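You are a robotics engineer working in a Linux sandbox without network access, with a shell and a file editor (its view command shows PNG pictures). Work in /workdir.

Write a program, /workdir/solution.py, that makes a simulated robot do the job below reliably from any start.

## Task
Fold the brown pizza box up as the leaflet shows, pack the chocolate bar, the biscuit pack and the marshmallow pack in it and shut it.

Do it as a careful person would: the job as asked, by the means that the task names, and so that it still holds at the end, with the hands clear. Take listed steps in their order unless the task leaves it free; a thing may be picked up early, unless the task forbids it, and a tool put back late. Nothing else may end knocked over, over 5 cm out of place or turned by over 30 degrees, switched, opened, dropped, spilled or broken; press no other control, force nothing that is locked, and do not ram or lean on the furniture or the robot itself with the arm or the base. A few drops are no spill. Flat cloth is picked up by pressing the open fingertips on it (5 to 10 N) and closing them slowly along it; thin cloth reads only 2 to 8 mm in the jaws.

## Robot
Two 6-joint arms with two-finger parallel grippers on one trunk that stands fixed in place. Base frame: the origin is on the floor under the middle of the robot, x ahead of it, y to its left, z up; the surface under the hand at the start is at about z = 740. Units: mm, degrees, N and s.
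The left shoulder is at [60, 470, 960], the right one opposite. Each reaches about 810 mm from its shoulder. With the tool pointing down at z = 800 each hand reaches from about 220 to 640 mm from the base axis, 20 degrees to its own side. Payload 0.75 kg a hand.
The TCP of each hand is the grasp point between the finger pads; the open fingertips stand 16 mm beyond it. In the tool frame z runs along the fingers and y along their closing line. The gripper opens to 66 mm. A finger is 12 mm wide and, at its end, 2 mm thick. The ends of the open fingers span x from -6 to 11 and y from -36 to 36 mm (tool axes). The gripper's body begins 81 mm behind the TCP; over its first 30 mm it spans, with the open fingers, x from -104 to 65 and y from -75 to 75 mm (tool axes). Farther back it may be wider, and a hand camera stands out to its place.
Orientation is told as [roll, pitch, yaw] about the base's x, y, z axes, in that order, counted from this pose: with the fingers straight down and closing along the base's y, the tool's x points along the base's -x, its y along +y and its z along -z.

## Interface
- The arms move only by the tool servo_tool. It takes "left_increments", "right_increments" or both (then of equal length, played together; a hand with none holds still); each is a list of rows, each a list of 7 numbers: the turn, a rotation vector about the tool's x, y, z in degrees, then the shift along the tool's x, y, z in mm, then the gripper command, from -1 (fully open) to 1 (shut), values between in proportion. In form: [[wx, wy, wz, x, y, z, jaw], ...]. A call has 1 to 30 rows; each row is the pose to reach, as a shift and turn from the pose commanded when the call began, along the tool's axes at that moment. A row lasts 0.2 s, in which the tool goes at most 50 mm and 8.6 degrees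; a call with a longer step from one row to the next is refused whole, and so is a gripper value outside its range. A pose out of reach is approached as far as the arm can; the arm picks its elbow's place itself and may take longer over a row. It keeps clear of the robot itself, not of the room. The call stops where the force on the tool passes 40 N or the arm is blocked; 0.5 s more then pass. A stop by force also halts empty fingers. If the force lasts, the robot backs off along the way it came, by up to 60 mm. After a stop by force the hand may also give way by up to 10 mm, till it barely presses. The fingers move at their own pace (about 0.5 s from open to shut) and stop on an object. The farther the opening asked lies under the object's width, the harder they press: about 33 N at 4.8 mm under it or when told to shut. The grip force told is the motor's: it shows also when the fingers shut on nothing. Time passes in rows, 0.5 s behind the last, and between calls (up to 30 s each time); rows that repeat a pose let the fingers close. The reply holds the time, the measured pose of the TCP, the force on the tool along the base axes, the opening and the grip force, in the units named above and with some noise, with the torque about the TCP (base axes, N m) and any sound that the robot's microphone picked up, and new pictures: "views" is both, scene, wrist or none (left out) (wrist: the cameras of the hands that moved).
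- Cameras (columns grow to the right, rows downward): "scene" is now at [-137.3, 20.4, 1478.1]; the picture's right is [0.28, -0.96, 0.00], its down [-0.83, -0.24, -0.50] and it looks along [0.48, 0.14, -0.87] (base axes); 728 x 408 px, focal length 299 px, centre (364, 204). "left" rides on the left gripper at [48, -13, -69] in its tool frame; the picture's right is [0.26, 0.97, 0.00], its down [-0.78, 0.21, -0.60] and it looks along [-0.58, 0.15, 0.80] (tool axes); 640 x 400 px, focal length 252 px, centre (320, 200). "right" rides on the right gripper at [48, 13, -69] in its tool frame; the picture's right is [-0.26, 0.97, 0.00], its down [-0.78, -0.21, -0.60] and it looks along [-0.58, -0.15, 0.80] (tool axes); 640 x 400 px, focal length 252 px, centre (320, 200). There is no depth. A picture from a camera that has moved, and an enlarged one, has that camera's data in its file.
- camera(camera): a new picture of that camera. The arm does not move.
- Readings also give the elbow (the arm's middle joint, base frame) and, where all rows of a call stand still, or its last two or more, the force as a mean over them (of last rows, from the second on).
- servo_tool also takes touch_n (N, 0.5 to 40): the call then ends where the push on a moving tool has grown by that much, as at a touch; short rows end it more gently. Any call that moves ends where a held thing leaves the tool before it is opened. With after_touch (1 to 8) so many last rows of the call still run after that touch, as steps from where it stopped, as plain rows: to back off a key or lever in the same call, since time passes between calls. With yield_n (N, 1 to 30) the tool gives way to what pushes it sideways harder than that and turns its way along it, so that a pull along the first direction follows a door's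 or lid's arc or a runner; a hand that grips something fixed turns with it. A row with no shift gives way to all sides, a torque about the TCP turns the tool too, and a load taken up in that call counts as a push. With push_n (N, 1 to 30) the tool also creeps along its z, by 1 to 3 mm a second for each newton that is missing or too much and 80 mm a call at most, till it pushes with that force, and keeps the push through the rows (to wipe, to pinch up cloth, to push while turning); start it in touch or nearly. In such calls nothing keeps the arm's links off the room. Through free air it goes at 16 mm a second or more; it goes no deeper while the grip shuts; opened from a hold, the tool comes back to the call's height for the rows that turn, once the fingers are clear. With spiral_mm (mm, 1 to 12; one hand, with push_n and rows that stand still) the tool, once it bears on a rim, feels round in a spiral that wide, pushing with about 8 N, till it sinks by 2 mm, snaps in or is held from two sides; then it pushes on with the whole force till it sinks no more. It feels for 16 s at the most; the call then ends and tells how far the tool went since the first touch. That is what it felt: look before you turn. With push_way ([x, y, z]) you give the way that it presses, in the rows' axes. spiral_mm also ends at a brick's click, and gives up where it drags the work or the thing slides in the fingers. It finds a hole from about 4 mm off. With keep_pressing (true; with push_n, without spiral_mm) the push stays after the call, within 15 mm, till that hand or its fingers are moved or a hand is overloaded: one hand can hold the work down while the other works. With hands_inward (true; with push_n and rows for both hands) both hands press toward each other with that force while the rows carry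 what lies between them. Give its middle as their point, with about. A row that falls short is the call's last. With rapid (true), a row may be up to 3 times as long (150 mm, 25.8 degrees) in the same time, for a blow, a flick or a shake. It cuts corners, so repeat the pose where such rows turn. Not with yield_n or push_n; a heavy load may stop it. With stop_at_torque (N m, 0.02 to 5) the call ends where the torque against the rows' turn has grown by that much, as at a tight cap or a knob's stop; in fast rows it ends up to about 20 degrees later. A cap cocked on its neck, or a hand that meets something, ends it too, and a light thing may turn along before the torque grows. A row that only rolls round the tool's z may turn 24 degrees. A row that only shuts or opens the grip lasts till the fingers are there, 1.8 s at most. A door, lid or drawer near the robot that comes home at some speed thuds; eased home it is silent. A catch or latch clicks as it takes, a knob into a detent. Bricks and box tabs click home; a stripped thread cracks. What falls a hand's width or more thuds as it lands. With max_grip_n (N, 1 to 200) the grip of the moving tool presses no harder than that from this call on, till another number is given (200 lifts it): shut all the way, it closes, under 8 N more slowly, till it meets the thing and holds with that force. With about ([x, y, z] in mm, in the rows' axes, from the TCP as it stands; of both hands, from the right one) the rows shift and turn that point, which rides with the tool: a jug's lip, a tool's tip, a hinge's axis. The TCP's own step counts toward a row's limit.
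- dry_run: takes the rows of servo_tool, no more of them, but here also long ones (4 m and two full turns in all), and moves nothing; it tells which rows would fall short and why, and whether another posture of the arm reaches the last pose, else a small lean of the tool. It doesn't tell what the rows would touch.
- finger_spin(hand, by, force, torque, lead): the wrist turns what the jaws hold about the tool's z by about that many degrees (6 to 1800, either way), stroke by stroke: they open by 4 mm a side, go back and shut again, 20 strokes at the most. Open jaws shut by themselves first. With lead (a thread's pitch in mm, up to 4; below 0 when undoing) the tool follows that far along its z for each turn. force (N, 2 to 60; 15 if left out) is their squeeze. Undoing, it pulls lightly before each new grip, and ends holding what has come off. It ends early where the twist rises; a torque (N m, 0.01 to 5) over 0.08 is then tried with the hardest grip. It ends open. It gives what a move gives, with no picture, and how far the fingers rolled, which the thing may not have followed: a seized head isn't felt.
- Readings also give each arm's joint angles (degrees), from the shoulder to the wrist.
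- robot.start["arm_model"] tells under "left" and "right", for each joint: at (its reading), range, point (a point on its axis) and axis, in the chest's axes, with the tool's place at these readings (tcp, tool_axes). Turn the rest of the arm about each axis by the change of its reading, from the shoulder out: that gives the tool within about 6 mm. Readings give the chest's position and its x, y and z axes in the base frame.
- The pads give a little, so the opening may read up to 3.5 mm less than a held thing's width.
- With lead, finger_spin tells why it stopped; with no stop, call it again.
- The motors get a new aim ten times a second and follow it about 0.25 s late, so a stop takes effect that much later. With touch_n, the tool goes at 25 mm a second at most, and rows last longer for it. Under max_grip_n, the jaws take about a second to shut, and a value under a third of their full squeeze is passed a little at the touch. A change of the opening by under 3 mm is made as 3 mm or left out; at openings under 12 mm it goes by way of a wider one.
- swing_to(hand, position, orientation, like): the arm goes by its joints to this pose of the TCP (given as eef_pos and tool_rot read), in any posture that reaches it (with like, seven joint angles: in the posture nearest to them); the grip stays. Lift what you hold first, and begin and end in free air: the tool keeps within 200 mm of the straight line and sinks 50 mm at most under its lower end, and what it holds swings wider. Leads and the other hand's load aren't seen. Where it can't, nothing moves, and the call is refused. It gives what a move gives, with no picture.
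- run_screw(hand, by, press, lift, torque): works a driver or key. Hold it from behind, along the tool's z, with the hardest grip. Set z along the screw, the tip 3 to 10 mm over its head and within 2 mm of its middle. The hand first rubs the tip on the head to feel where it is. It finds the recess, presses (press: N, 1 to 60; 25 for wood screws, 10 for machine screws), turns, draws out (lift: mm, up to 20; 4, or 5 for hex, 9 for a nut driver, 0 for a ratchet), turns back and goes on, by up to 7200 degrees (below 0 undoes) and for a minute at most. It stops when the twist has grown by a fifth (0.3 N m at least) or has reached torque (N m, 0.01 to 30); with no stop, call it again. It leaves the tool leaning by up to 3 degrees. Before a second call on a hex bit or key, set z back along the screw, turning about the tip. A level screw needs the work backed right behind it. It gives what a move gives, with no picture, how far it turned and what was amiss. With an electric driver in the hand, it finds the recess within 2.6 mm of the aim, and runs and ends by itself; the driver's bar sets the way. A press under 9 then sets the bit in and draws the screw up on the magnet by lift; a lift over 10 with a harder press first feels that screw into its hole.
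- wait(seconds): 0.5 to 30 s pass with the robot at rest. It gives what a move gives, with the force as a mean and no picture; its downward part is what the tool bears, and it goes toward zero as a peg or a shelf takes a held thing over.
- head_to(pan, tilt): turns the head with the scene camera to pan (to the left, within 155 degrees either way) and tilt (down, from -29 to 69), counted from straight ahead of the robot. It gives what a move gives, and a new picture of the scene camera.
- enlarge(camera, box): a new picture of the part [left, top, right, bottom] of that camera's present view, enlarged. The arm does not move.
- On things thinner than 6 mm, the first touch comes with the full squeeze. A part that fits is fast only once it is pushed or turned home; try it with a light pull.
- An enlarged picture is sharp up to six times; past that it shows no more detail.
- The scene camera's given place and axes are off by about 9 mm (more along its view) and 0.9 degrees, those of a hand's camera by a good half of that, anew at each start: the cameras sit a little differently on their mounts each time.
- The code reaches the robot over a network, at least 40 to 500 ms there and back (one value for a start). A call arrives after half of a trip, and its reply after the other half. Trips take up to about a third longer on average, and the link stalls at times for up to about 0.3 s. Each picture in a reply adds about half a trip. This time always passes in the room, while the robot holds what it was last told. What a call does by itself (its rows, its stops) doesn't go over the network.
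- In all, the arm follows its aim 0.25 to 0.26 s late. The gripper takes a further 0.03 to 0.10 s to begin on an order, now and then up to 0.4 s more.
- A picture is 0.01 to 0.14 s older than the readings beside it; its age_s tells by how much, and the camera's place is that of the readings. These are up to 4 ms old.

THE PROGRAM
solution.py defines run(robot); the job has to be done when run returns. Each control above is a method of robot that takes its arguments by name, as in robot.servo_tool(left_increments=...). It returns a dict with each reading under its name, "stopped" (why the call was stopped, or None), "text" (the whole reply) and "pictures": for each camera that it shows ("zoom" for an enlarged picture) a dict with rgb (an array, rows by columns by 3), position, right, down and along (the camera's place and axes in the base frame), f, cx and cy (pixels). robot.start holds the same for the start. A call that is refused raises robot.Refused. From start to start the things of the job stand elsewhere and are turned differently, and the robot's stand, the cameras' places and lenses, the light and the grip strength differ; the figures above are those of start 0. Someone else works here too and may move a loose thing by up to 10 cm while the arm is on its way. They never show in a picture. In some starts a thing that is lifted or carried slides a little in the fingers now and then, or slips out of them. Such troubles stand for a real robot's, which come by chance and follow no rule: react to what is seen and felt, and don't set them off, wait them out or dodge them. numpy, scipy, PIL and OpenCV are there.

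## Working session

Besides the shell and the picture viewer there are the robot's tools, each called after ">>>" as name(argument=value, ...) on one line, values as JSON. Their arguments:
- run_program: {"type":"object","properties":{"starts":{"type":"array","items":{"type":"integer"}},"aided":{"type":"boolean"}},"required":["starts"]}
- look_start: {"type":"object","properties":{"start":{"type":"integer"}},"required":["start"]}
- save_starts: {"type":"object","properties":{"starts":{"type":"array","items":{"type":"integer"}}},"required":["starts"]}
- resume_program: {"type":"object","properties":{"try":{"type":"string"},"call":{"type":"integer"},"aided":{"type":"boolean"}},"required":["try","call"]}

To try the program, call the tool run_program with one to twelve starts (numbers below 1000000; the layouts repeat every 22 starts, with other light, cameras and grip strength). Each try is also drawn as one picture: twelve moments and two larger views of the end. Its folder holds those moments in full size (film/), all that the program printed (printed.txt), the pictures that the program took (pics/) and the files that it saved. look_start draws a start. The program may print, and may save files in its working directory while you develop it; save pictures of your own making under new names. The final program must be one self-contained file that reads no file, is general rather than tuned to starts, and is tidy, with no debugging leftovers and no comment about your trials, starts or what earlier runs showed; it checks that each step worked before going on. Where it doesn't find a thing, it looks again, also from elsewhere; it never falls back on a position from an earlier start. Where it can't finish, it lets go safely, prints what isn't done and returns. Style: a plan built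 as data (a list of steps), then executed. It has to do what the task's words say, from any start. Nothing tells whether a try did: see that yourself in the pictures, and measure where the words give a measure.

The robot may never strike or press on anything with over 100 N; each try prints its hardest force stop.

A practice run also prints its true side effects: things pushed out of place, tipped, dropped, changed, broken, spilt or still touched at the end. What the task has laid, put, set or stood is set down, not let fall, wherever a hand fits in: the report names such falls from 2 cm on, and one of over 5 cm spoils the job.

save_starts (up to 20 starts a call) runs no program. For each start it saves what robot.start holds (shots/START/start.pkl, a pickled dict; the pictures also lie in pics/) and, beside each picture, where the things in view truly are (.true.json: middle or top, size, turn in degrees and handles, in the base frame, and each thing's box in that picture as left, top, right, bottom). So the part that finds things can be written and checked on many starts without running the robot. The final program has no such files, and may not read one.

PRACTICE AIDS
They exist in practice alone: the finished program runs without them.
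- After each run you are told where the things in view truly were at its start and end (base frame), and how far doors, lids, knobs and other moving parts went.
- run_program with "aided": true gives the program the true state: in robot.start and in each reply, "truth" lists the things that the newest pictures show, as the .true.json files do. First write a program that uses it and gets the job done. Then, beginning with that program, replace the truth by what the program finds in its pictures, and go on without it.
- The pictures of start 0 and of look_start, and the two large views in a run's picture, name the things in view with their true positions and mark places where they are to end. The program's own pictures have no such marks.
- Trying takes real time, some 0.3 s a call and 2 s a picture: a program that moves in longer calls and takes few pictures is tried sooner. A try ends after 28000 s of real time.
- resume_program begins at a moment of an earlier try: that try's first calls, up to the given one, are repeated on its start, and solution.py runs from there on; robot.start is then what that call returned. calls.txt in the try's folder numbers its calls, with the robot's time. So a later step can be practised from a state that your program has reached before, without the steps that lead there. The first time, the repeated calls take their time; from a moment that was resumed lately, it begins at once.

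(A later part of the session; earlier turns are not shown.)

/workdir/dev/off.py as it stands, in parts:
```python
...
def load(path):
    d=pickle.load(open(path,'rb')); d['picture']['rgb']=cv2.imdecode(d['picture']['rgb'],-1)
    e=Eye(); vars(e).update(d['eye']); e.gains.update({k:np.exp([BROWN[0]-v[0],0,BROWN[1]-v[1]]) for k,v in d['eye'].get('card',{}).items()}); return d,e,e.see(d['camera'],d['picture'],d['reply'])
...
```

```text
truly, at the end (base frame, mm): brown pizza box middle [429.0, -35.0, 741.0], turned -175.0 degrees; brown pizza box right back ear middle [374.0, -133.0, 767.0], turned to 89.4 degrees (shut 90.0, open 0.0); brown pizza box wall top middle [421.0, 59.0, 793.0], turned to 88.2 degrees (shut 90.0, open 0.0); brown pizza box back wall middle [437.0, -132.0, 767.0], turned to 87.5 degrees (shut 90.0, open 0.0); brown pizza box front wall middle [420.0, 62.0, 767.0], turned to 89.4 degrees (shut 90.0, open 0.0); brown pizza box inner wall middle [421.0, 55.0, 768.0], turned to 91.0 degrees (shut 90.0, open 0.0); brown pizza box lid flap middle [421.0, 50.0, 773.0], turned to 87.6 degrees (shut 90.0, open 0.0); brown pizza box right lid wing middle [343.0, -45.0, 773.0], turned to 92.4 degrees (shut 90.0, open 0.0)
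truly, parts that move: brown pizza box right side turns from 90 (shut) to 0 (open) degrees: -0 at the start, -0 to 161.8 on the way, 89.1 at the end; brown pizza box front wall turns from 90 (shut) to 0 (open) degrees: -0 at the start, -0.1 to 90.6 on the way, 89.4 at the end; brown pizza box right front ear turns from 90 (shut) to 0 (open) degrees: -0 at the start, -76.4 to 149.3 on the way, 89.6 at the end; brown pizza box wall top turns from 90 (shut) to 0 (open) degrees: 0 at the start, 0 to 89.8 on the way, 88.2 at the end; brown pizza box back wall turns from 90 (shut) to 0 (open) degrees: -0 at the start, -2.2 to 90.5 on the way, 87.5 at the end; brown pizza box left side turns from 90 (shut) to 0 (open) degrees: 0 at the start, 0 to 159.3 on the way, 89.1 at the end; brown pizza box inner wall turns from 90 (shut) to 0 (open) degrees: 0 at the start, -0.2 to 122.7 on the way, 91 at the end; brown pizza box right back ear turns from 90 (shut) to 0 (open) degrees: 0 at the start, -76.8 to 150.2 on the way, 89.4 at the end
stand the right side up: the right side does not stay upright

start 441: the program ran to its end; ended at 1348 s after 596 calls; force stops 0; side effects: none; picture: runs/112_start441/film.png
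truly, at the start (base frame, mm): brown pizza box middle [362.0, -20.0, 741.0], turned -177.0 degrees; chocolate bar middle [323.0, 336.0, 748.0], turned 59.0 degrees; brown pizza box inside top [362.0, -21.0, 743.0], turned -177.0 degrees; biscuit pack middle [520.0, 216.0, 751.0], turned 3.0 degrees; marshmallow pack middle [592.0, 326.0, 751.0], turned 46.0 degrees; brown pizza box right side middle [245.0, -25.0, 741.0], turned to 0.0 degrees (shut 90.0, open 0.0); brown pizza box right front ear middle [240.0, 97.0, 741.0], turned to -0.0 degrees (shut 90.0, open 0.0); brown pizza box front wall middle [357.0, 102.0, 741.0], turned to -0.0 degrees (shut 90.0, open 0.0); brown pizza box right back ear middle [251.0, -147.0, 741.0], turned to 0.0 degrees (shut 90.0, open 0.0); brown pizza box back wall middle [368.0, -142.0, 741.0], turned to -0.0 degrees (shut 90.0, open 0.0); brown pizza box wall top middle [355.0, 131.0, 741.0], turned to 0.0 degrees (shut 90.0, open 0.0); brown pizza box inner wall middle [354.0, 160.0, 741.0], turned to 0.0 degrees (shut 90.0, open 0.0); brown pizza box left side middle [479.0, -15.0, 741.0], turned to 0.0 degrees (shut 90.0, open 0.0); brown pizza box left front ear middle [473.0, 108.0, 741.0], turned to -0.0 degrees (shut 90.0, open 0.0); brown pizza box left back ear middle [484.0, -136.0, 741.0], turned to 0.0 degrees (shut 90.0, open 0.0); brown pizza box right lid wing middle [266.0, -267.0, 741.0], turned to 0.0 degrees (shut 90.0, open 0.0)
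truly, at the end (base frame, mm): brown pizza box middle [419.0, -49.0, 741.0], turned -178.0 degrees; brown pizza box right back ear middle [358.0, -144.0, 767.0], turned to 89.5 degrees (shut 90.0, open 0.0); brown pizza box wall top middle [416.0, 45.0, 793.0], turned to 88.6 degrees (shut 90.0, open 0.0); brown pizza box back wall middle [422.0, -147.0, 767.0], turned to 87.6 degrees (shut 90.0, open 0.0); brown pizza box front wall middle [416.0, 48.0, 767.0], turned to 89.4 degrees (shut 90.0, open 0.0); brown pizza box inner wall middle [416.0, 41.0, 768.0], turned to 90.6 degrees (shut 90.0, open 0.0); brown pizza box lid flap middle [416.0, 36.0, 770.0], turned to 86.8 degrees (shut 90.0, open 0.0)
truly, parts that move: brown pizza box right side turns from 90 (shut) to 0 (open) degrees: 0 at the start, 0 to 161.2 on the way, 89.1 at the end; brown pizza box right front ear turns from 90 (shut) to 0 (open) degrees: -0 at the start, -74.3 to 149.1 on the way, 89.6 at the end; brown pizza box front wall turns from 90 (shut) to 0 (open) degrees: -0 at the start, -0.1 to 90.6 on the way, 89.4 at the end; brown pizza box right back ear turns from 90 (shut) to 0 (open) degrees: 0 at the start, -74.7 to 151 on the way, 89.5 at the end; brown pizza box back wall turns from 90 (shut) to 0 (open) degrees: -0 at the start, -2.3 to 90.5 on the way, 87.6 at the end; brown pizza box wall top turns from 90 (shut) to 0 (open) degrees: 0 at the start, -1.7 to 90.1 on the way, 88.6 at the end; brown pizza box inner wall turns from 90 (shut) to 0 (open) degrees: 0 at the start, 0 to 122.9 on the way, 90.6 at the end; brown pizza box left side turns from 90 (shut) to 0 (open) degrees: 0 at the start, 0 to 159.1 on the way, 90.2 at the end

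start 442: the program ran to its end; ended at 1430 s after 633 calls; force stops 1, the hardest at 40 N; side effects: none; picture: runs/112_start442/film.png
truly, at the start (base frame, mm): brown pizza box middle [416.0, -28.0, 741.0], turned 167.0 degrees; chocolate bar middle [250.0, 296.0, 748.0], turned -74.0 degrees; brown pizza box inside top [416.0, -29.0, 743.0], turned 167.0 degrees; biscuit pack middle [335.0, 285.0, 751.0], turned -102.0 degrees; marshmallow pack middle [497.0, 266.0, 751.0], turned -69.0 degrees; brown pizza box right side middle [302.0, -2.0, 741.0], turned to -0.0 degrees (shut 90.0, open 0.0); brown pizza box right back ear middle [275.0, -121.0, 741.0], turned to 0.0 degrees (shut 90.0, open 0.0); brown pizza box inner wall middle [456.0, 148.0, 741.0], turned to 0.0 degrees (shut 90.0, open 0.0); brown pizza box right front ear middle [329.0, 118.0, 741.0], turned to -0.0 degrees (shut 90.0, open 0.0); brown pizza box wall top middle [450.0, 120.0, 741.0], turned to 0.0 degrees (shut 90.0, open 0.0); brown pizza box back wall middle [389.0, -147.0, 741.0], turned to -0.0 degrees (shut 90.0, open 0.0); brown pizza box front wall middle [443.0, 92.0, 741.0], turned to -0.0 degrees (shut 90.0, open 0.0); brown pizza box right lid wing middle [258.0, -241.0, 741.0], turned to 0.0 degrees (shut 90.0, open 0.0); brown pizza box left side middle [531.0, -53.0, 741.0], turned to 0.0 degrees (shut 90.0, open 0.0); brown pizza box left front ear middle [558.0, 66.0, 741.0], turned to -0.0 degrees (shut 90.0, open 0.0); brown pizza box lid middle [364.0, -261.0, 741.0], turned to -0.0 degrees (shut 90.0, open 0.0)
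truly, at the end (base frame, mm): brown pizza box middle [417.0, -38.0, 741.0], turned -177.0 degrees; brown pizza box right back ear middle [359.0, -134.0, 767.0], turned to 89.5 degrees (shut 90.0, open 0.0); brown pizza box wall top middle [412.0, 56.0, 793.0], turned to 88.9 degrees (shut 90.0, open 0.0); brown pizza box back wall middle [423.0, -135.0, 767.0], turned to 87.5 degrees (shut 90.0, open 0.0); brown pizza box front wall middle [411.0, 59.0, 767.0], turned to 89.4 degrees (shut 90.0, open 0.0); brown pizza box inner wall middle [412.0, 52.0, 768.0], turned to 90.3 degrees (shut 90.0, open 0.0); brown pizza box lid flap middle [412.0, 48.0, 771.0], turned to 87.2 degrees (shut 90.0, open 0.0)
truly, parts that move: brown pizza box right side turns from 90 (shut) to 0 (open) degrees: -0 at the start, -0 to 161.9 on the way, 89.3 at the end; brown pizza box right back ear turns from 90 (shut) to 0 (open) degrees: 0 at the start, -77.1 to 151.4 on the way, 89.5 at the end; brown pizza box inner wall turns from 90 (shut) to 0 (open) degrees: 0 at the start, -0.1 to 124 on the way, 90.3 at the end; brown pizza box right front ear turns from 90 (shut) to 0 (open) degrees: -0 at the start, -76.7 to 150.5 on the way, 89.6 at the end; brown pizza box wall top turns from 90 (shut) to 0 (open) degrees: 0 at the start, -1.3 to 90.4 on the way, 88.9 at the end; brown pizza box back wall turns from 90 (shut) to 0 (open) degrees: -0 at the start, -2.2 to 90.5 on the way, 87.5 at the end; brown pizza box front wall turns from 90 (shut) to 0 (open) degrees: -0 at the start, -0.1 to 90.6 on the way, 89.4 at the end; brown pizza box right lid wing turns from 90 (shut) to 0 (open) degrees: 0 at the start, 0 to 160.9 on the way, 95.8 at the end
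stand the right side up: a move ended early: stopped in row 10 (right hand): the force on the tool passed its limit at 40 N (the readings are from after the stop); the commanded pose is now the measured one

start 443: the program ran to its end; ended at 1655 s after 634 calls; force stops 0; side effects: none; picture: runs/112_start443/film.png
truly, at the start (base frame, mm): brown pizza box middle [472.0, -42.0, 741.0], turned -180.0 degrees; chocolate bar middle [362.0, 315.0, 748.0], turned -61.0 degrees; brown pizza box inside top [472.0, -44.0, 743.0], turned -180.0 degrees; biscuit pack middle [511.0, 312.0, 751.0], turned -92.0 degrees; marshmallow pack middle [621.0, 256.0, 751.0], turned 51.0 degrees; brown pizza box right side middle [355.0, -43.0, 741.0], turned to 0.0 degrees (shut 90.0, open 0.0); brown pizza box right front ear middle [354.0, 79.0, 741.0], turned to -0.0 degrees (shut 90.0, open 0.0); brown pizza box right back ear middle [356.0, -165.0, 741.0], turned to 0.0 degrees (shut 90.0, open 0.0); brown pizza box inner wall middle [471.0, 137.0, 741.0], turned to 0.0 degrees (shut 90.0, open 0.0); brown pizza box front wall middle [471.0, 80.0, 741.0], turned to -0.0 degrees (shut 90.0, open 0.0); brown pizza box wall top middle [471.0, 109.0, 741.0], turned to -0.0 degrees (shut 90.0, open 0.0); brown pizza box back wall middle [473.0, -165.0, 741.0], turned to -0.0 degrees (shut 90.0, open 0.0); brown pizza box left side middle [589.0, -41.0, 741.0], turned to 0.0 degrees (shut 90.0, open 0.0); brown pizza box right lid wing middle [367.0, -286.0, 741.0], turned to 0.0 degrees (shut 90.0, open 0.0); brown pizza box left front ear middle [588.0, 81.0, 741.0], turned to -0.0 degrees (shut 90.0, open 0.0); brown pizza box left back ear middle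 [590.0, -163.0, 741.0], turned to 0.0 degrees (shut 90.0, open 0.0)
truly, at the end (base frame, mm): brown pizza box middle [426.0, -30.0, 741.0], turned -175.0 degrees; brown pizza box wall top middle [418.0, 63.0, 793.0], turned to 88.3 degrees (shut 90.0, open 0.0); brown pizza box right back ear middle [371.0, -129.0, 767.0], turned to 89.4 degrees (shut 90.0, open 0.0); brown pizza box front wall middle [417.0, 66.0, 767.0], turned to 89.4 degrees (shut 90.0, open 0.0); brown pizza box inner wall middle [418.0, 59.0, 768.0], turned to 90.9 degrees (shut 90.0, open 0.0); brown pizza box back wall middle [434.0, -127.0, 767.0], turned to 87.5 degrees (shut 90.0, open 0.0); brown pizza box lid flap middle [418.0, 55.0, 771.0], turned to 87.2 degrees (shut 90.0, open 0.0)
truly, parts that move: brown pizza box right side turns from 90 (shut) to 0 (open) degrees: 0 at the start, 0 to 160.9 on the way, 89.1 at the end; brown pizza box right front ear turns from 90 (shut) to 0 (open) degrees: -0 at the start, -73.5 to 149.2 on the way, 89.6 at the end; brown pizza box right back ear turns from 90 (shut) to 0 (open) degrees: 0 at the start, -73.9 to 150.4 on the way, 89.4 at the end; brown pizza box inner wall turns from 90 (shut) to 0 (open) degrees: 0 at the start, 0 to 122 on the way, 90.9 at the end; brown pizza box front wall turns from 90 (shut) to 0 (open) degrees: -0 at the start, -0.1 to 90.6 on the way, 89.4 at the end; brown pizza box wall top turns from 90 (shut) to 0 (open) degrees: -0 at the start, -0.4 to 89.9 on the way, 88.3 at the end; brown pizza box back wall turns from 90 (shut) to 0 (open) degrees: -0 at the start, -2.3 to 90.5 on the way, 87.5 at the end; brown pizza box left side turns from 90 (shut) to 0 (open) degrees: 0 at the start, 0 to 159.1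 on the way, 90.7 at the end

start 444: the program ran to its end; ended at 1506 s after 612 calls; force stops 0; side effects: none; picture: runs/112_start444/film.png
truly, at the start (base frame, mm): brown pizza box middle [418.0, -15.0, 741.0], turned -178.0 degrees; chocolate bar middle [315.0, 324.0, 748.0], turned -45.0 degrees; brown pizza box inside top [418.0, -17.0, 743.0], turned -178.0 degrees; biscuit pack middle [441.0, 355.0, 751.0], turned 83.0 degrees; marshmallow pack middle [556.0, 320.0, 751.0], turned 75.0 degrees; brown pizza box right side middle [301.0, -20.0, 741.0], turned to 0.0 degrees (shut 90.0, open 0.0); brown pizza box right back ear middle [306.0, -142.0, 741.0], turned to 0.0 degrees (shut 90.0, open 0.0); brown pizza box back wall middle [423.0, -137.0, 741.0], turned to -0.0 degrees (shut 90.0, open 0.0); brown pizza box right front ear middle [295.0, 102.0, 741.0], turned to -0.0 degrees (shut 90.0, open 0.0); brown pizza box front wall middle [412.0, 107.0, 741.0], turned to -0.0 degrees (shut 90.0, open 0.0); brown pizza box inner wall middle [410.0, 164.0, 741.0], turned to 0.0 degrees (shut 90.0, open 0.0); brown pizza box left side middle [535.0, -10.0, 741.0], turned to 0.0 degrees (shut 90.0, open 0.0); brown pizza box wall top middle [411.0, 136.0, 741.0], turned to -0.0 degrees (shut 90.0, open 0.0); brown pizza box left back ear middle [540.0, -132.0, 741.0], turned to 0.0 degrees (shut 90.0, open 0.0); brown pizza box right lid wing middle [321.0, -262.0, 741.0], turned to 0.0 degrees (shut 90.0, open 0.0); brown pizza box lid middle [428.0, -254.0, 741.0], turned to -0.0 degrees (shut 90.0, open 0.0)
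truly, at the end (base frame, mm): brown pizza box middle [415.0, -43.0, 741.0], turned -178.0 degrees; brown pizza box back wall middle [418.0, -140.0, 767.0], turned to 87.6 degrees (shut 90.0, open 0.0); brown pizza box wall top middle [411.0, 51.0, 793.0], turned to 88.3 degrees (shut 90.0, open 0.0); brown pizza box front wall middle [411.0, 54.0, 767.0], turned to 89.4 degrees (shut 90.0, open 0.0); brown pizza box inner wall middle [411.0, 47.0, 768.0], turned to 90.9 degrees (shut 90.0, open 0.0); brown pizza box lid flap middle [412.0, 42.0, 770.0], turned to 86.9 degrees (shut 90.0, open 0.0); brown pizza box right lid wing middle [330.0, -50.0, 772.0], turned to 95.4 degrees (shut 90.0, open 0.0)
truly, parts that move: brown pizza box right side turns from 90 (shut) to 0 (open) degrees: 0 at the start, 0 to 161.1 on the way, 89.8 at the end; brown pizza box right back ear turns from 90 (shut) to 0 (open) degrees: 0 at the start, -74.5 to 152.1 on the way, 89.5 at the end; brown pizza box back wall turns from 90 (shut) to 0 (open) degrees: -0 at the start, -2.2 to 90.5 on the way, 87.6 at the end; brown pizza box right front ear turns from 90 (shut) to 0 (open) degrees: -0 at the start, -74.1 to 149.6 on the way, 89.6 at the end; brown pizza box front wall turns from 90 (shut) to 0 (open) degrees: -0 at the start, -0.1 to 90.6 on the way, 89.4 at the end; brown pizza box inner wall turns from 90 (shut) to 0 (open) degrees: 0 at the start, -0.1 to 124.4 on the way, 90.9 at the end; brown pizza box left side turns from 90 (shut) to 0 (open) degrees: 0 at the start, 0 to 159.1 on the way, 90 at the end; brown pizza box wall top turns from 90 (shut) to 0 (open) degrees: -0 at the start, -0.4 to 90 on the way, 88.3 at the end

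start 445: the program ran to its end; ended at 1385 s after 639 calls; force stops 0; side effects: none; picture: runs/112_start445/film.png
truly, at the start (base frame, mm): brown pizza box middle [372.0, -40.0, 741.0], turned 157.0 degrees; chocolate bar middle [275.0, 259.0, 748.0], turned -108.0 degrees; brown pizza box inside top [371.0, -41.0, 743.0], turned 157.0 degrees; biscuit pack middle [449.0, 408.0, 751.0], turned -81.0 degrees; marshmallow pack middle [431.0, 251.0, 751.0], turned 173.0 degrees; brown pizza box right side middle [264.0, 6.0, 741.0], turned to 0.0 degrees (shut 90.0, open 0.0); brown pizza box right front ear middle [312.0, 119.0, 741.0], turned to -0.0 degrees (shut 90.0, open 0.0); brown pizza box right back ear middle [216.0, -106.0, 741.0], turned to 0.0 degrees (shut 90.0, open 0.0); brown pizza box front wall middle [420.0, 73.0, 741.0], turned to -0.0 degrees (shut 90.0, open 0.0); brown pizza box back wall middle [324.0, -152.0, 741.0], turned to -0.0 degrees (shut 90.0, open 0.0); brown pizza box wall top middle [431.0, 99.0, 741.0], turned to -0.0 degrees (shut 90.0, open 0.0); brown pizza box inner wall middle [442.0, 126.0, 741.0], turned to 0.0 degrees (shut 90.0, open 0.0); brown pizza box left side middle [479.0, -86.0, 741.0], turned to 0.0 degrees (shut 90.0, open 0.0); brown pizza box left front ear middle [527.0, 27.0, 741.0], turned to -0.0 degrees (shut 90.0, open 0.0); brown pizza box left back ear middle [431.0, -198.0, 741.0], turned to 0.0 degrees (shut 90.0, open 0.0); brown pizza box right lid wing middle [178.0, -221.0, 741.0], turned to 0.0 degrees (shut 90.0, open 0.0)
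truly, at the end (base frame, mm): brown pizza box middle [428.0, -29.0, 741.0], turned -174.0 degrees; brown pizza box wall top middle [419.0, 64.0, 793.0], turned to 88.7 degrees (shut 90.0, open 0.0); brown pizza box front wall middle [419.0, 67.0, 767.0], turned to 89.4 degrees (shut 90.0, open 0.0); brown pizza box inner wall middle [419.0, 60.0, 768.0], turned to 90.5 degrees (shut 90.0, open 0.0); brown pizza box lid flap middle [420.0, 56.0, 771.0], turned to 87.1 degrees (shut 90.0, open 0.0); brown pizza box back wall middle [438.0, -126.0, 767.0], turned to 87.5 degrees (shut 90.0, open 0.0)
truly, parts that move: brown pizza box right side turns from 90 (shut) to 0 (open) degrees: 0 at the start, 0 to 161.3 on the way, 89.1 at the end; brown pizza box right front ear turns from 90 (shut) to 0 (open) degrees: -0 at the start, -74.7 to 151.1 on the way, 89.6 at the end; brown pizza box right back ear turns from 90 (shut) to 0 (open) degrees: 0 at the start, -75.1 to 151.1 on the way, 89.5 at the end; brown pizza box front wall turns from 90 (shut) to 0 (open) degrees: -0 at the start, -0.1 to 90.6 on the way, 89.4 at the end; brown pizza box back wall turns from 90 (shut) to 0 (open) degrees: -0 at the start, -2.2 to 90.5 on the way, 87.5 at the end; brown pizza box wall top turns from 90 (shut) to 0 (open) degrees: -0 at the start, -0.9 to 90.3 on the way, 88.7 at the end; brown pizza box inner wall turns from 90 (shut) to 0 (open) degrees: 0 at the start, 0 to 124 on the way, 90.5 at the end; brown pizza box left side turns from 90 (shut) to 0 (open) degrees: 0 at the start, 0 to 156.1 on the way, 89.4 at the end
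pack the chocolate bar: the chocolate bar is no longer where it was
```

```bash
cd /workdir; n=$(grep "STOP.*81 N" runs/112_start162/log.txt | awk '{print $1}'); ./L 112_start162 $((n-32)) $((n+3)) 230
```

```text
405 seat -0.9 -39 r [-141 271 -2] [-76 271 -1] F [-9 -4 21] w 64.8 g 0.1 lw 10.6
407 stage r [-126 271 4] [-75 271 0] F [-13 -5 13] w 51.6 g 11.1 lw 19.6
408 stage r [-125 271 9] [-74 271 0] F [-13 -7 17] w 51.1 g 11.0 lw 26.0
409 stage r [-123 271 13] [-74 271 0] F [-11 -5 19] w 50.6 g 11.5 lw 31.9
410 stage r [-121 271 17] [-75 271 1] F [-13 -6 18] w 49.2 g 12.1 lw 38.7
411 stage r [-109 273 25] [-79 273 2] F [-4 -2 13] w 38.6 g 14.1 lw 50.6
412 rolled r [-143 271 28] [-77 271 28] F [6 3 0] w 65.5 g 0.1 lw 23.1
422 seat -1.2 -38 r [-142 271 -3] [-77 271 -1] F [-8 -4 19] w 65.5 g 0.1 lw 23.1
424 stage r [-123 271 3] [-84 272 0] F [-13 -6 12] w 39.1 g 9.4 lw 31.5
425 stage r [-121 272 7] [-83 273 0] F [-13 -6 16] w 38.4 g 7.7 lw 36.6
426 stage r [-118 273 10] [-81 273 0] F [-12 -6 16] w 38.2 g 6.6 lw 42.4
427 stage r [-115 273 14] [-79 273 1] F [-12 -7 16] w 37.7 g 5.5 lw 48.2
428 stage r [-107 273 23] [-79 273 2] F [-7 -2 7] w 34.8 g 5.6 lw 66.0
429 rolled r [-144 271 28] [-78 271 28] F [6 3 1] w 66.0 g 0.0 lw 33.6
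430 pried box [405.2 -15.6 175.3] 0.9 [408.0, -10.0, 741.0] 176.0 0 lid -1~2/-1 flap 54~1/53 rbe 84~2/83 lbe 88~1/87 lw 32~2/34
431 STOP stopped in row 12 (left hand): the force on the tool passed its limit at 81 N (the readings are from after the stop); th
431 TROUBLE perform stand_wing stand take pinch move Stopped: a move ended early: stopped in row 12 (left hand): the force on the tool passed its limit at 81 N (the readings are from after the stop); the commanded pose is now the 
431 exc l [-36 17 4] [30 20 3] F [0 0 3] w 66.0 g 0.2
431 exc r [-117 271 21] [-107 271 21] F [3 2 7] w 10.1 g 20.8
431 box [405.2 -15.6 175.3] 0.9 [413.0, -9.0, 741.0] 176.0 0 lid -1~2/0 flap 54~1/53 rbe 84~2/83 lbe 88~1/86 lw 32~2/57
```

```bash
cd /workdir && ./L 112_start331 505 620 250 | grep -vE "near|grasp|inside|gripped|above|down l"
```

```text
506 hauled box [401.4 -15.4 197.8] 0.95 [403.0, -21.0, 741.0] 198.0 0 back 23~1/23 lid -2~1/-1 flap 54~0/52 rbe 84~2/84 rw 97~2/98 lbe 86~0/85 lw 94~0/94
506 ck16 box [401.4 -15.4 197.8] 0.95 [403.0, -21.0, 741.0] 198.0 0 back 23~1/23 lid -2~1/-1 flap 54~0/52 rbe 84~2/84 rw 97~2/98 lbe 86~0/85 lw 94~0/94
506 == 17 pack the biscuit pack t 1122.6
509 steady l [-92 -40 32] [-90 -40 32] F [0 -2 0] w 1.8 g 33.2 ls 89.8
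510 hauled l [-94 -44 32] [-93 -44 32] F [5 -7 0] w 1.8 g 33.1 ls 89.9
513 hauled box [421.7 -42. 182.7] 0.93 [423.0, -48.0, 741.0] 183.0 0 back 22~1/22 lid -1~1/-2 flap 54~0/52 rbe 84~2/84 rw 97~2/98 lbe 86~0/85 lw 94~0/94
514 pack biscuit pack [520. 223.5 3.5] 0.97 [520. 216. 3.]
520 poor hand fit 0.54
525 packed [-10.6 8.6 13. ] 89.0 0
525 ck17 box [421.8 -41.8 182.8] 0.95 [423.0, -48.0, 741.0] 183.0 0 back 22~1/22 lid -1~1/-2 flap 54~0/52 rbe 84~2/84 rw 97~2/98 lbe 86~0/85 lw 94~0/94
525 == 18 pack the marshmallow pack t 1175.7
526 pack marshmallow pack [591.5 332.9 46.6] 0.95 [592. 326. 46.]
533 poor hand fit 0.54
538 packed [42.5 7.8 13. ] 90.0 0
538 ck18 box [421.8 -42. 182.9] 0.94 [423.0, -48.0, 741.0] 183.0 0 back 22~1/22 lid -1~1/-2 flap 54~0/52 rbe 84~2/84 rw 98~2/98 lbe 86~0/85 lw 94~0/94
538 == 19 displace t 1210.4
538 displace (-20, 30, 16)
541 steady l [-93 -40 35] [-91 -40 35] F [0 1 3] w 1.8 g 32.7 ls 89.8
542 hauled l [-95 -39 35] [-94 -39 35] F [-2 2 2] w 1.8 g 33.4 ls 89.9
545 hauled box [401.8 -13.1 198. ] 0.97 [404.0, -19.0, 741.0] 198.0 0 back 23~1/22 lid -2~1/-2 flap 53~0/52 rbe 84~2/84 rw 98~2/98 lbe 86~0/85 lw 94~0/94
545 ck19 box [401.8 -13.1 198. ] 0.97 [404.0, -19.0, 741.0] 198.0 0 back 23~1/22 lid -2~1/-2 flap 53~0/52 rbe 84~2/84 rw 98~2/98 lbe 86~0/85 lw 94~0/94
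545 == 20 shut the lid and tuck its flap in t 1231.8
548 steady l [-93 -40 33] [-91 -40 33] F [0 0 2] w 1.8 g 32.9 ls 89.7
549 hauled l [-95 -44 33] [-93 -44 33] F [5 -4 0] w 1.8 g 33.2 ls 89.8
552 hauled box [421.9 -41.4 182.7] 0.94 [423.0, -47.0, 741.0] 183.0 0 back 21~1/22 lid -1~1/-2 flap 53~0/52 rbe 84~2/84 rw 98~2/98 lbe 86~0/85 lw 94~0/94
555 style (50, 1) [21.2 -1. 130. ]
558 over r [-34 -8 114] [32 -8 114] F [3 3 1] w 66.0 g 0.0 back 90.5 lid 58.7 flap 51.6 rw 97.6 lw 93.5
560 swung box [421.9 -40.5 182.8] 0.88 [423.0, -46.0, 741.0] 182.0 0 lid 59~1/59 flap 53~1/52 rbe 85~1/84 rw 98~2/98 lbe 86~0/90 lw 94~0/94
563 taken l [-1 -65 147] [-1 -90 122] F [-2 0 1] w 35.0 g 0.0 back 90.1 lid 62.8 flap 60.8
568 guided [0. 0. 0.] l [-1 -62 127] [-1 -87 103] F [1 -2 0] w 35.1 g 0.0 back 85.2 lid 72.3 flap 70.3 rw 97.6 lw 93.5
569 box [421.9 -40.6 182.6] 0.98 [423.0, -46.0, 741.0] 182.0 0 back 86~1/85 lid 72~1/72 flap 72~1/70 rbe 85~1/89 rw 98~2/98 lbe 86~0/89 lw 94~0/94
571 guided [0.6 1.7 0.7] l [-1 -55 123] [-1 -80 98] F [1 -3 1] w 35.2 g 0.2 back 85.2 lid 72.2 flap 88.4 rw 97.5 lw 93.5
572 box [421.8 -40.4 182.7] 0.98 [423.0, -46.0, 741.0] 182.0 0 back 86~0/85 lid 72~1/72 flap 86~8/88 rbe 85~1/89 rw 98~2/98 lbe 86~0/89 lw 94~0/94
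574 guided [1.1 1.1 -1. ] l [-1 -49 119] [-1 -73 94] F [0 -3 2] w 35.3 g 1.1 back 85.0 lid 71.3 flap 102.1 rw 97.5 lw 93.5
575 box [421.9 -40.7 182.6] 0.97 [423.0, -46.0, 741.0] 182.0 0 back 86~0/85 lid 71~1/71 flap 97~8/102 rbe 85~1/89 rw 98~2/98 lbe 86~0/89 lw 94~0/94
577 guided [2.1 -1.1 -4.1] l [1 -51 104] [1 -75 79] F [-2 -1 0] w 35.0 g 1.4 back 85.8 lid 75.7 flap 106.1 rw 97.2 lw 93.4
578 box [422. -40.8 182.5] 0.98 [423.0, -47.0, 741.0] 182.0 0 back 87~0/86 lid 75~1/76 flap 97~8/106 rbe 85~1/89 rw 98~2/97 lbe 86~0/89 lw 94~0/93
580 guided [1.8 -3.8 -5.8] l [2 -56 91] [2 -81 67] F [0 -2 0] w 35.0 g 1.5 back 86.9 lid 79.5 flap 102.1 rw 97.2 lw 93.4
582 guided [0.8 -4. -4.4] l [1 -56 84] [1 -81 59] F [0 -2 1] w 34.8 g 0.7 back 86.7 lid 82.3 flap 101.8 rw 97.2 lw 93.4
584 guided [0.4 -4.5 -4.4] l [1 -57 77] [1 -81 52] F [1 -3 1] w 34.9 g 0.9 back 86.9 lid 84.7 flap 101.5 rw 97.1 lw 93.4
586 rolled l [1 -56 75] [1 -109 53] F [-2 2 0] w 57.9 g 0.1 back 87.0 lid 85.7 flap 91.1 rw 97.1 lw 93.4
588 pressed l [1 -58 65] [-1 -111 42] F [3 -4 10] w 58.0 g 0.4 back 87.2 lid 88.5 flap 90.0 rw 97.1 lw 93.4
590 pressed l [0 -58 65] [-1 -111 42] F [1 -2 12] w 58.1 g 0.7 back 87.2 lid 88.5 flap 90.0 rw 97.1 lw 93.6
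592 pressed l [0 -58 65] [-1 -111 42] F [0 0 13] w 58.4 g 1.9 back 87.2 lid 88.5 flap 90.0 rw 97.1 lw 93.8
597 box [422.9 -40.5 182.4] 0.96 [424.0, -47.0, 741.0] 182.0 0 back 88~0/87 lid 88~0/88 rbe 85~1/89 rw 98~2/97 lbe 86~0/89 lw 94~0/95
601 pressed l [-1 -64 66] [-1 -64 66] F [4 -3 10] w 0.0 g 26.0 back 87.2 lid 88.4 flap 90.0 rw 97.0 lw 95.2
603 pressed l [-1 -63 66] [-1 -63 66] F [3 -2 10] w 0.0 g 26.1 back 87.2 lid 88.3 flap 90.1 rw 97.0 lw 95.5
605 pressed l [-1 -63 66] [-1 -63 66] F [4 -4 13] w 0.0 g 25.6 back 87.2 lid 88.3 flap 90.1 rw 97.0 lw 95.8
609 box [423. -40.6 182.4] 0.97 [424.0, -47.0, 741.0] 182.0 0 back 88~0/87 lid 87~0/88 rbe 85~1/89 rw 98~2/97 lbe 86~0/89 lw 94~0/98
609 ck20 box [423. -40.6 182.4] 0.97 [424.0, -47.0, 741.0] 182.0 0 back 88~0/87 lid 87~0/88 rbe 85~1/89 rw 98~2/97 lbe 86~0/89 lw 94~0/98
609 END t 1360.2
```

```bash
cd /workdir && ./L 112_start331 484 526 250 | grep -E "==|packed|above|down l|poor|gripped|near|hand off"; ls runs/112_start331/pics | grep png | tail -32 | tr '\n' ' '; ./S 11 "packed" 100 | grep -v "^#" | awk '{print $3}' | tr -d '[' | sort -n | tr '\n' ' '
```

```text
486 == 15 pack the chocolate bar t 1063.5
488 near [318.8 340.8 239.7] 0.78 [323. 336. 59.]
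489 near [318.5 340.3 239.3] 0.77 [323. 336. 59.]
491 gripped l [69 -373 4] [103 -394 3] F [0 0 0] w 39.8 g 6.7
493 above l [-60 0 107] [-20 0 107] F [7 -7 0] w 39.8 g 6.8
494 hand off left [2. 0.1 -1.4] 0.86
496 down l [-63 4 7] [-23 4 7] F [5 -5 2] w 39.7 g 6.6
499 packed [-43. 4. 10.] -89.0 0
499 == 16 displace t 1100.2
506 == 17 pack the biscuit pack t 1122.6
515 near [514.1 221.6 3.2] 0.98 [520. 216. 3.]
516 near [513.6 221.5 3.9] 0.96 [520. 216. 3.]
518 gripped l [-102 -240 5] [-101 -281 6] F [0 0 3] w 41.2 g 4.3
519 above l [41 1 103] [-1 1 103] F [6 -8 0] w 41.2 g 4.3
520 poor hand fit 0.54
522 down l [11 4 12] [-30 4 12] F [7 -8 1] w 41.2 g 4.2
525 packed [-10.6 8.6 13. ] 89.0 0
525 == 18 pack the marshmallow pack t 1175.7
596_zoom.png 597_left.png 598_zoom.png 603_zoom.png 604_left.png 605_zoom.png 611_zoom.png 613_zoom.png 619_zoom.png 622_left.png 624_zoom.png 627_left.png 628_zoom.png 630_left.png 631_zoom.png 633_left.png 634_zoom.png 636_left.png 637_zoom.png 639_left.png 642_left.png 644_left.png 646_left.png 648_left.png 650_left.png 652_left.png 657_zoom.png 659_zoom.png 661_left.png 663_left.png 665_left.png 669_zoom.png -44. -44. -43. -43. -43. -42.2 -42.2 -42. -42. -42. -42. -42. -42. -41.9 -41.1 -41.1 -41.1 -41. -41. -41. -40.3 -40. -10.6 -9.6 -8.8 -7.9 -7. -6.8 -6.7 -5.9 -5.8 -5.7 -5. -4.9 -4.8 -4.8 -3.7 -2.8 -1.9 -1.8 -1.3 -1.1 40.5 42.2 42.5 42.8 43. 43. 43. 43.1 43.2 43.2 43.2 43.3 43.5 43.5 43.5 43.8 44.1 44.2 44.7 45. 
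```

```bash
cd /workdir && python3 dev/m.py 112_start331 3 0.7 pics/582_ pics/596_ pics/605_ pics/611_ pics/619_ pics/624_ pics/631_ pics/657_ pics/669_ 2>&1 | tail -2; cat dev/m.py | head -20
```

```text
"""m.py RUN COLS SCALE glob.. (globs relative to the run folder; RUN = number or number_start)"""
import sys,glob
from PIL import Image, ImageDraw
d=glob.glob(f'/workdir/runs/{sys.argv[1]}*')[0]; cols=int(sys.argv[2]); sc=float(sys.argv[3]); fs=[]
for p in sys.argv[4:]: fs+=sorted(f for f in glob.glob(f'{d}/{p}*')+glob.glob(f'{d}/*/{p}*') if f[-4:] in('.png','.jpg'))
W,H=int(640*sc),int(400*sc); im=Image.new('RGB',(W*cols,H*((len(fs)+cols-1)//cols)))
for k,f in enumerate(fs):
    i=Image.open(f).convert('RGB')
    if f.endswith('png'): i=i.point(lambda v:int(255*(v/255)**.7))
    s=min(W/i.width,H/i.height); i=i.resize((int(i.width*s),int(i.height*s)),Image.LANCZOS); ImageDraw.Draw(i).text((3,3),f.split('/')[-1][:-4],fill=(255,255,0)); im.paste(i,((k%cols)*W,(k//cols)*H))
im.save('/workdir/tmp/a.png')
```

View /workdir/tmp/a.png

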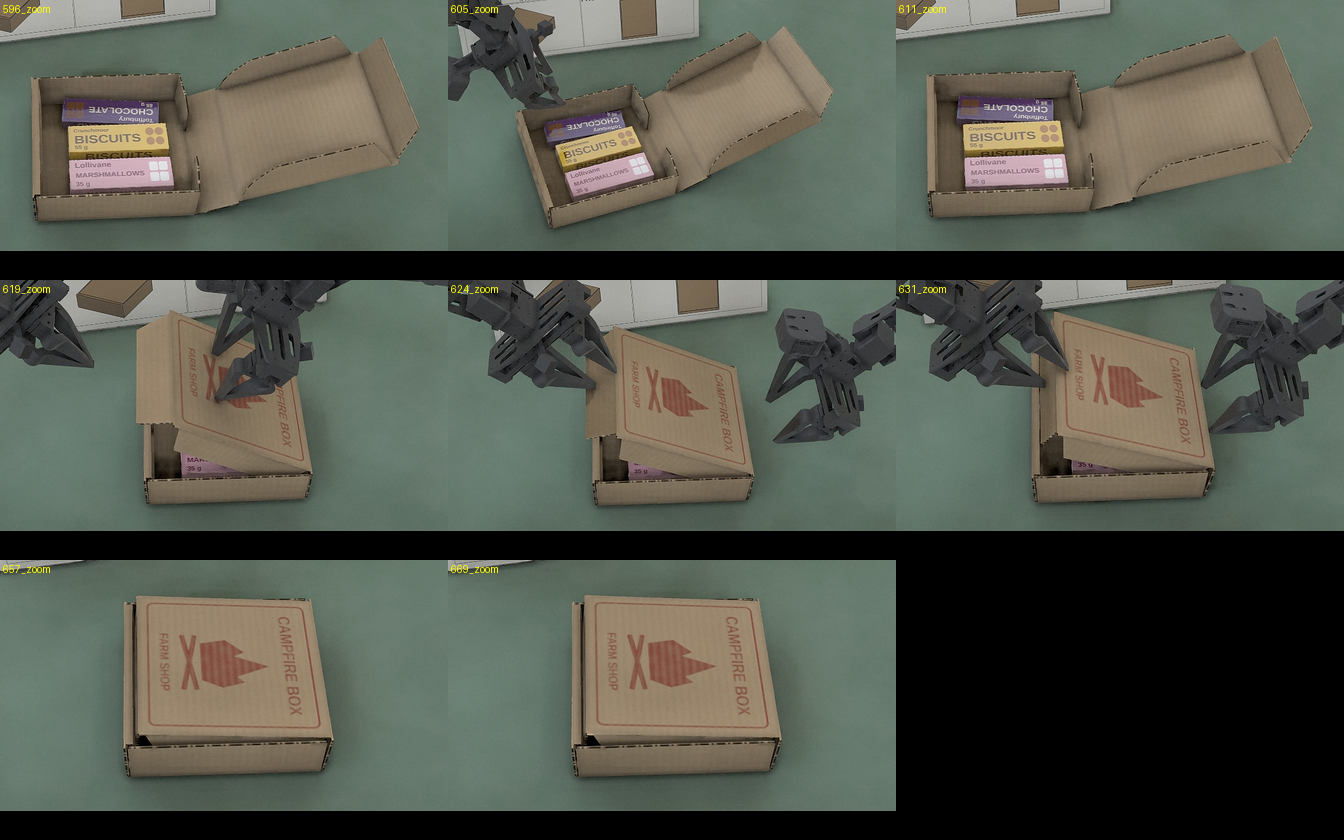

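```bash
cd /workdir && cat > tmp/tp.py <<'E'
import sys,glob,pickle,numpy as np
np.set_printoptions(precision=0,suppress=True)
last=None
for f in sorted(glob.glob(f'runs/{sys.argv[1]}/v*.pkl')):
    n=int(f.split('/')[-1][1:4])
    if n<int(sys.argv[2]): continue
    T=pickle.load(open(f,'rb'))['things']; b=T['brown pizza box']; a=np.radians(b['yaw']); R=np.array([[np.cos(a),np.sin(a),0],[-np.sin(a),np.cos(a),0],[0,0,1]])
    s=' '.join(f"{k[:4]}{R@(np.array(T[k]['centre'])-b['centre'])}{(T[k]['yaw']-b['yaw'])%180:.0f}" for k in ('chocolate bar','biscuit pack','marshmallow pack'))+' '+' '.join(f"{k} {T[k]['now']:.0f}" for k in ('left side','left wing','left front ear','left back ear','right side') if k in T)
    print(n,s)
E
python3 tmp/tp.py 112_start331 499; python3 dev/m.py 112_start331 3 0.7 pics/642_ pics/646_ pics/650_ pics/661_ pics/665_ film/11 film/12; ls runs/112_start331/film
```

```text
499 choc[-43.   4.  10.]91 bisc[ -96. -261.   10.]3 mars[-168. -371.   10.]46 left side 90 left wing 94 left front ear 90 left back ear 85 right side 90
501 choc[-43.   4.  10.]91 bisc[ -96. -261.   10.]3 mars[-168. -371.   10.]46 left side 90 left wing 94 left front ear 90 left back ear 85 right side 90
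501 choc[-43.   4.  10.]91 bisc[ -96. -261.   10.]3 mars[-168. -371.   10.]46 left side 90 left wing 94 left front ear 90 left back ear 85 right side 90
506 choc[-42.   4.  10.]91 bisc[-185. -189.   10.]165 mars[-287. -272.   10.]28 left side 91 left wing 94 left front ear 90 left back ear 85 right side 90
508 choc[-42.   4.  10.]91 bisc[-185. -189.   10.]165 mars[-287. -272.   10.]28 left side 91 left wing 94 left front ear 90 left back ear 85 right side 90
508 choc[-42.   4.  10.]91 bisc[-185. -189.   10.]165 mars[-287. -272.   10.]28 left side 91 left wing 94 left front ear 90 left back ear 85 right side 90
513 choc[-60.   2.  10.]84 bisc[-111. -259.   10.]0 mars[-188. -365.   10.]43 left side 90 left wing 94 left front ear 90 left back ear 85 right side 90
515 choc[-60.   2.  10.]84 bisc[-111. -259.   10.]0 mars[-188. -365.   10.]43 left side 90 left wing 94 left front ear 90 left back ear 85 right side 90
516 choc[-60.   2.  10.]84 bisc[-111. -259.   10.]0 mars[-188. -365.   10.]43 left side 90 left wing 94 left front ear 90 left back ear 85 right side 90
520 choc[-60.   2.  10.]84 bisc[ 20.   5. 106.]89 mars[-188. -365.   10.]43 left side 90 left wing 94 left front ear 90 left back ear 85 right side 90
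520 choc[-60.   2.  10.]84 bisc[ 20.   5. 106.]89 mars[-188. -365.   10.]43 left side 90 left wing 94 left front ear 90 left back ear 85 right side 90
525 choc[-60.   3.  10.]84 bisc[-11.   9.  13.]89 mars[-188. -365.   10.]43 left side 90 left wing 94 left front ear 90 left back ear 85 right side 90
527 choc[-60.   3.  10.]84 bisc[-11.   9.  13.]89 mars[-188. -365.   10.]43 left side 90 left wing 94 left front ear 90 left back ear 85 right side 90
528 choc[-60.   3.  10.]84 bisc[-11.   9.  13.]89 mars[-188. -365.   10.]43 left side 90 left wing 94 left front ear 90 left back ear 85 right side 90
533 choc[-60.   3.  10.]84 bisc[-11.   9.  13.]89 mars[ 52.   5. 103.]89 left side 90 left wing 94 left front ear 90 left back ear 85 right side 90
533 choc[-60.   3.  10.]84 bisc[-11.   9.  13.]89 mars[ 52.   5. 103.]89 left side 90 left wing 94 left front ear 90 left back ear 85 right side 90
538 choc[-60.   3.  10.]84 bisc[-13.   9.  13.]90 mars[42.  8. 13.]90 left side 90 left wing 94 left front ear 90 left back ear 85 right side 89
540 choc[-60.   3.  10.]84 bisc[-13.   9.  13.]90 mars[42.  8. 13.]90 left side 90 left wing 94 left front ear 90 left back ear 85 right side 89
540 choc[-60.   3.  10.]84 bisc[-13.   9.  13.]90 mars[42.  8. 13.]90 left side 90 left wing 94 left front ear 90 left back ear 85 right side 89
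545 choc[-59.   2.  10.]84 bisc[-12.   8.  13.]90 mars[43.  8. 13.]90 left side 90 left wing 94 left front ear 90 left back ear 85 right side 89
547 choc[-59.   2.  10.]84 bisc[-12.   8.  13.]90 mars[43.  8. 13.]90 left side 90 left wing 94 left front ear 90 left back ear 85 right side 89
547 choc[-59.   2.  10.]84 bisc[-12.   8.  13.]90 mars[43.  8. 13.]90 left side 90 left wing 94 left front ear 90 left back ear 85 right side 89
552 choc[-60.   3.  10.]84 bisc[-12.   9.  13.]90 mars[43.  8. 13.]90 left side 90 left wing 94 left front ear 90 left back ear 85 right side 89
554 choc[-60.   3.  10.]84 bisc[-12.   9.  13.]90 mars[43.  8. 13.]90 left side 90 left wing 94 left front ear 90 left back ear 85 right side 89
560 choc[-59.   3.  10.]85 bisc[-12.   9.  13.]91 mars[43.  9. 13.]91 left side 90 left wing 94 left front ear 90 left back ear 90 right side 89
565 choc[-59.   3.  10.]85 bisc[-12.   9.  13.]91 mars[43.  9. 13.]91 left side 90 left wing 94 left front ear 90 left back ear 90 right side 89
569 choc[-59.   3.  10.]85 bisc[-12.   9.  13.]91 mars[43.  9. 13.]91 left side 90 left wing 94 left front ear 90 left back ear 89 right side 89
572 choc[-59.   3.  10.]85 bisc[-12.   9.  13.]91 mars[43.  9. 13.]91 left side 90 left wing 94 left front ear 90 left back ear 89 right side 89
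575 choc[-60.   3.  10.]85 bisc[-12.   9.  13.]91 mars[43.  9. 13.]91 left side 90 left wing 94 left front ear 90 left back ear 89 right side 89
578 choc[-60.   2.  10.]85 bisc[-12.   8.  13.]91 mars[43.  8. 13.]91 left side 90 left wing 93 left front ear 90 left back ear 89 right side 89
597 choc[-59.   2.  10.]84 bisc[-12.   8.  13.]90 mars[43.  7. 13.]90 left side 90 left wing 95 left front ear 90 left back ear 89 right side 89
599 choc[-59.   2.  10.]84 bisc[-12.   8.  13.]90 mars[43.  7. 13.]90 left side 90 left wing 95 left front ear 90 left back ear 89 right side 89
609 choc[-58.   2.  10.]85 bisc[-11.   8.  13.]90 mars[43.  8. 13.]90 left side 90 left wing 98 left front ear 90 left back ear 89 right side 89
00_0s.png
01_38s.png
02_89s.png
03_143s.png
04_225s.png
05_350s.png
06_490s.png
07_642s.png
08_796s.png
09_982s.png
10_1145s.png
11_1360s.png
```

View /workdir/tmp/a.png

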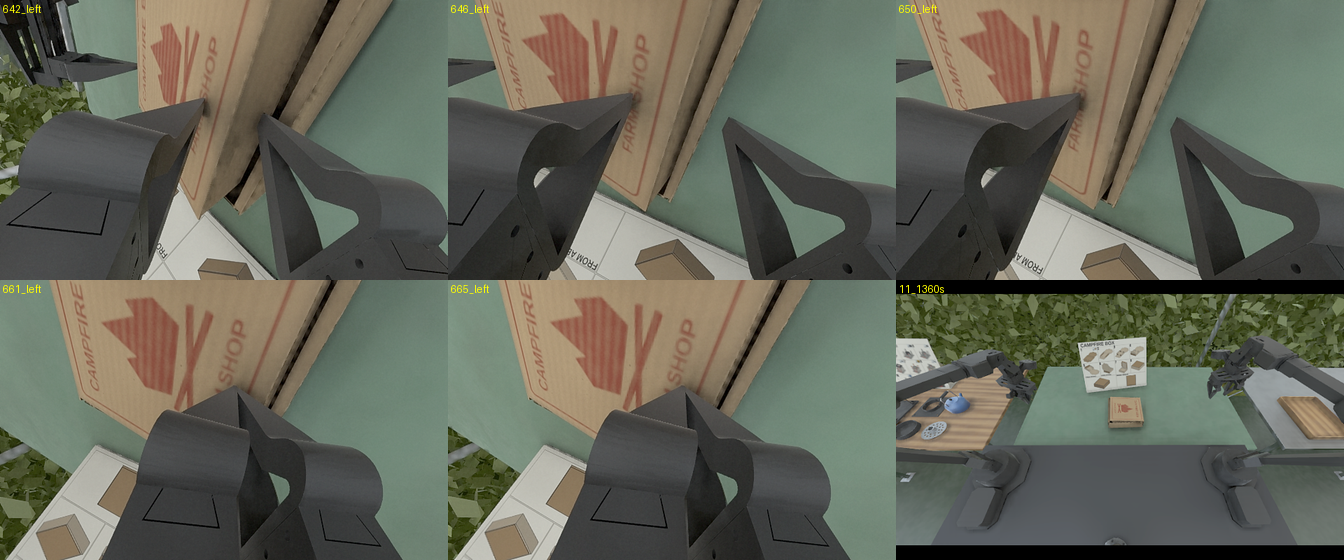

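```bash
cd /workdir && for d in runs/11[12]_*; do r=${d##*/}; n=$(grep -m1 "packed" $d/log.txt | awk '{print $1}'); echo -n "$r $(grep hauled $d/log.txt | grep -v box | awk '{print $(NF-1)}' | tr '\n' ' '): "; python3 tmp/tp.py $r $n | sed 's/  */ /g; s/\[ /[/g' | awk '{print $2,$3,$4}' | uniq | awk 'NR==1{print} {l=$0} END{print l}' | tr '\n' ' '; echo; done; ./L 112_start331 500 514 200; sed -n '506,514p' runs/112_start331/calls.txt
```

```text
111_start354 rs rs rs rs : choc[-43. 4. 10.]91 choc[-58. 17. 10.]88 
111_start364 rs rs rs rs : choc[-41. 6. 10.]90 choc[-58. 5. 10.]92 
111_start367 rs rs rs rs : choc[-43. 1. 10.]91 choc[-58. 11. 10.]89 
111_start369 rs rs rs rs : choc[-41. 2. 10.]91 choc[-56. 4. 10.]91 
111_start373 rs rs rs rs : choc[-42. 3. 10.]90 choc[-56. 6. 10.]90 
111_start380 rs rs rs rs : choc[-41. 3. 10.]91 choc[-52. 24. 10.]86 
111_start381 : choc[-44. 4. 10.]90 choc[-42. 5. 10.]89 
111_start404 ls ls ls ls : choc[-42. 5. 10.]90 choc[-49. 7. 10.]90 
111_start426 rs rs rs rs : choc[-42. 1. 10.]90 choc[-57. 8. 10.]87 
111_start448 : choc[-41. 1. 10.]90 choc[-40. 1. 10.]91 
112_start125 rs rs rs rs : choc[-41. 4. 10.]91 choc[-56. 4. 10.]92 
112_start162 rs rs rs rs : choc[-40. 2. 10.]90 choc[-52. 3. 10.]91 
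112_start331 ls ls ls ls : choc[-43. 4. 10.]91 choc[-58. 2. 10.]85 
112_start381 rs rs rs rs : choc[-42. 1. 10.]91 choc[-55. 3. 10.]91 
112_start440 rs rs rs rs : choc[-44. 4. 10.]89 choc[-61. 2. 10.]91 
112_start441 ls ls ls ls : choc[-42. 5. 10.]90 choc[-49. 5. 10.]90 
112_start442 ls ls ls ls : choc[-42. 3. 10.]90 choc[-53. 4. 10.]91 
112_start443 rs rs rs rs : choc[-42. 1. 10.]91 choc[-59. 2. 10.]92 
112_start444 rs rs rs rs : choc[-42. 4. 10.]90 choc[-51. 17. 10.]87 
112_start445 rs rs rs rs : choc[-41. 1. 10.]92 choc[-53. 5. 10.]90 
112_start448 rs rs rs rs : choc[-40. 2. 10.]90 choc[-57. 2. 10.]89 
112_start78 ls ls ls ls : choc[-42. 1. 10.]90 choc[-51. 3. 10.]91 
502 steady l [-94 -38 37] [-92 -38 37] F [-4 2 3] w 1.9 g 33.1 ls 89.9
503 hauled l [-94 -36 37] [-92 -36 37] F [-1 2 2] w 1.8 g 32.9 ls 90.6
506 hauled box [401.4 -15.4 197.8] 0.95 [403.0, -21.0, 741.0] 198.0 0 back 23~1/23 lid -2~1/-1 flap 54~0/52 rbe 84~2/84 rw 97~2/98 lbe 86~0/85 lw 94~0/94
506 ck16 box [401.4 -15.4 197.8] 0.95 [403.0, -21.0, 741.0] 198.0 0 back 23~1/23 lid -2~1/-1 flap 54~0/52 rbe 84~2/84 rw 97~2/98 lbe 86~0/85 lw 94~0/94
506 == 17 pack the biscuit pack t 1122.6
509 steady l [-92 -40 32] [-90 -40 32] F [0 -2 0] w 1.8 g 33.2 ls 89.8
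510 hauled l [-94 -44 32] [-93 -44 32] F [5 -7 0] w 1.8 g 33.1 ls 89.9
513 hauled box [421.7 -42. 182.7] 0.93 [423.0, -48.0, 741.0] 183.0 0 back 22~1/22 lid -1~1/-2 flap 54~0/52 rbe 84~2/84 rw 97~2/98 lbe 86~0/85 lw 94~0/94
514 pack biscuit pack [520. 223.5 3.5] 0.97 [520. 216. 3.]
514 grasp (20, 1) 0.93
506 1122.7 s enlarge
507 1129.1 s servo_tool
508 1129.3 s enlarge
509 1133.2 s servo_tool
510 1135.8 s servo_tool
511 1137.9 s servo_tool
512 1143.3 s servo_tool
513 1143.4 s enlarge
514 1144.7 s head_to
```

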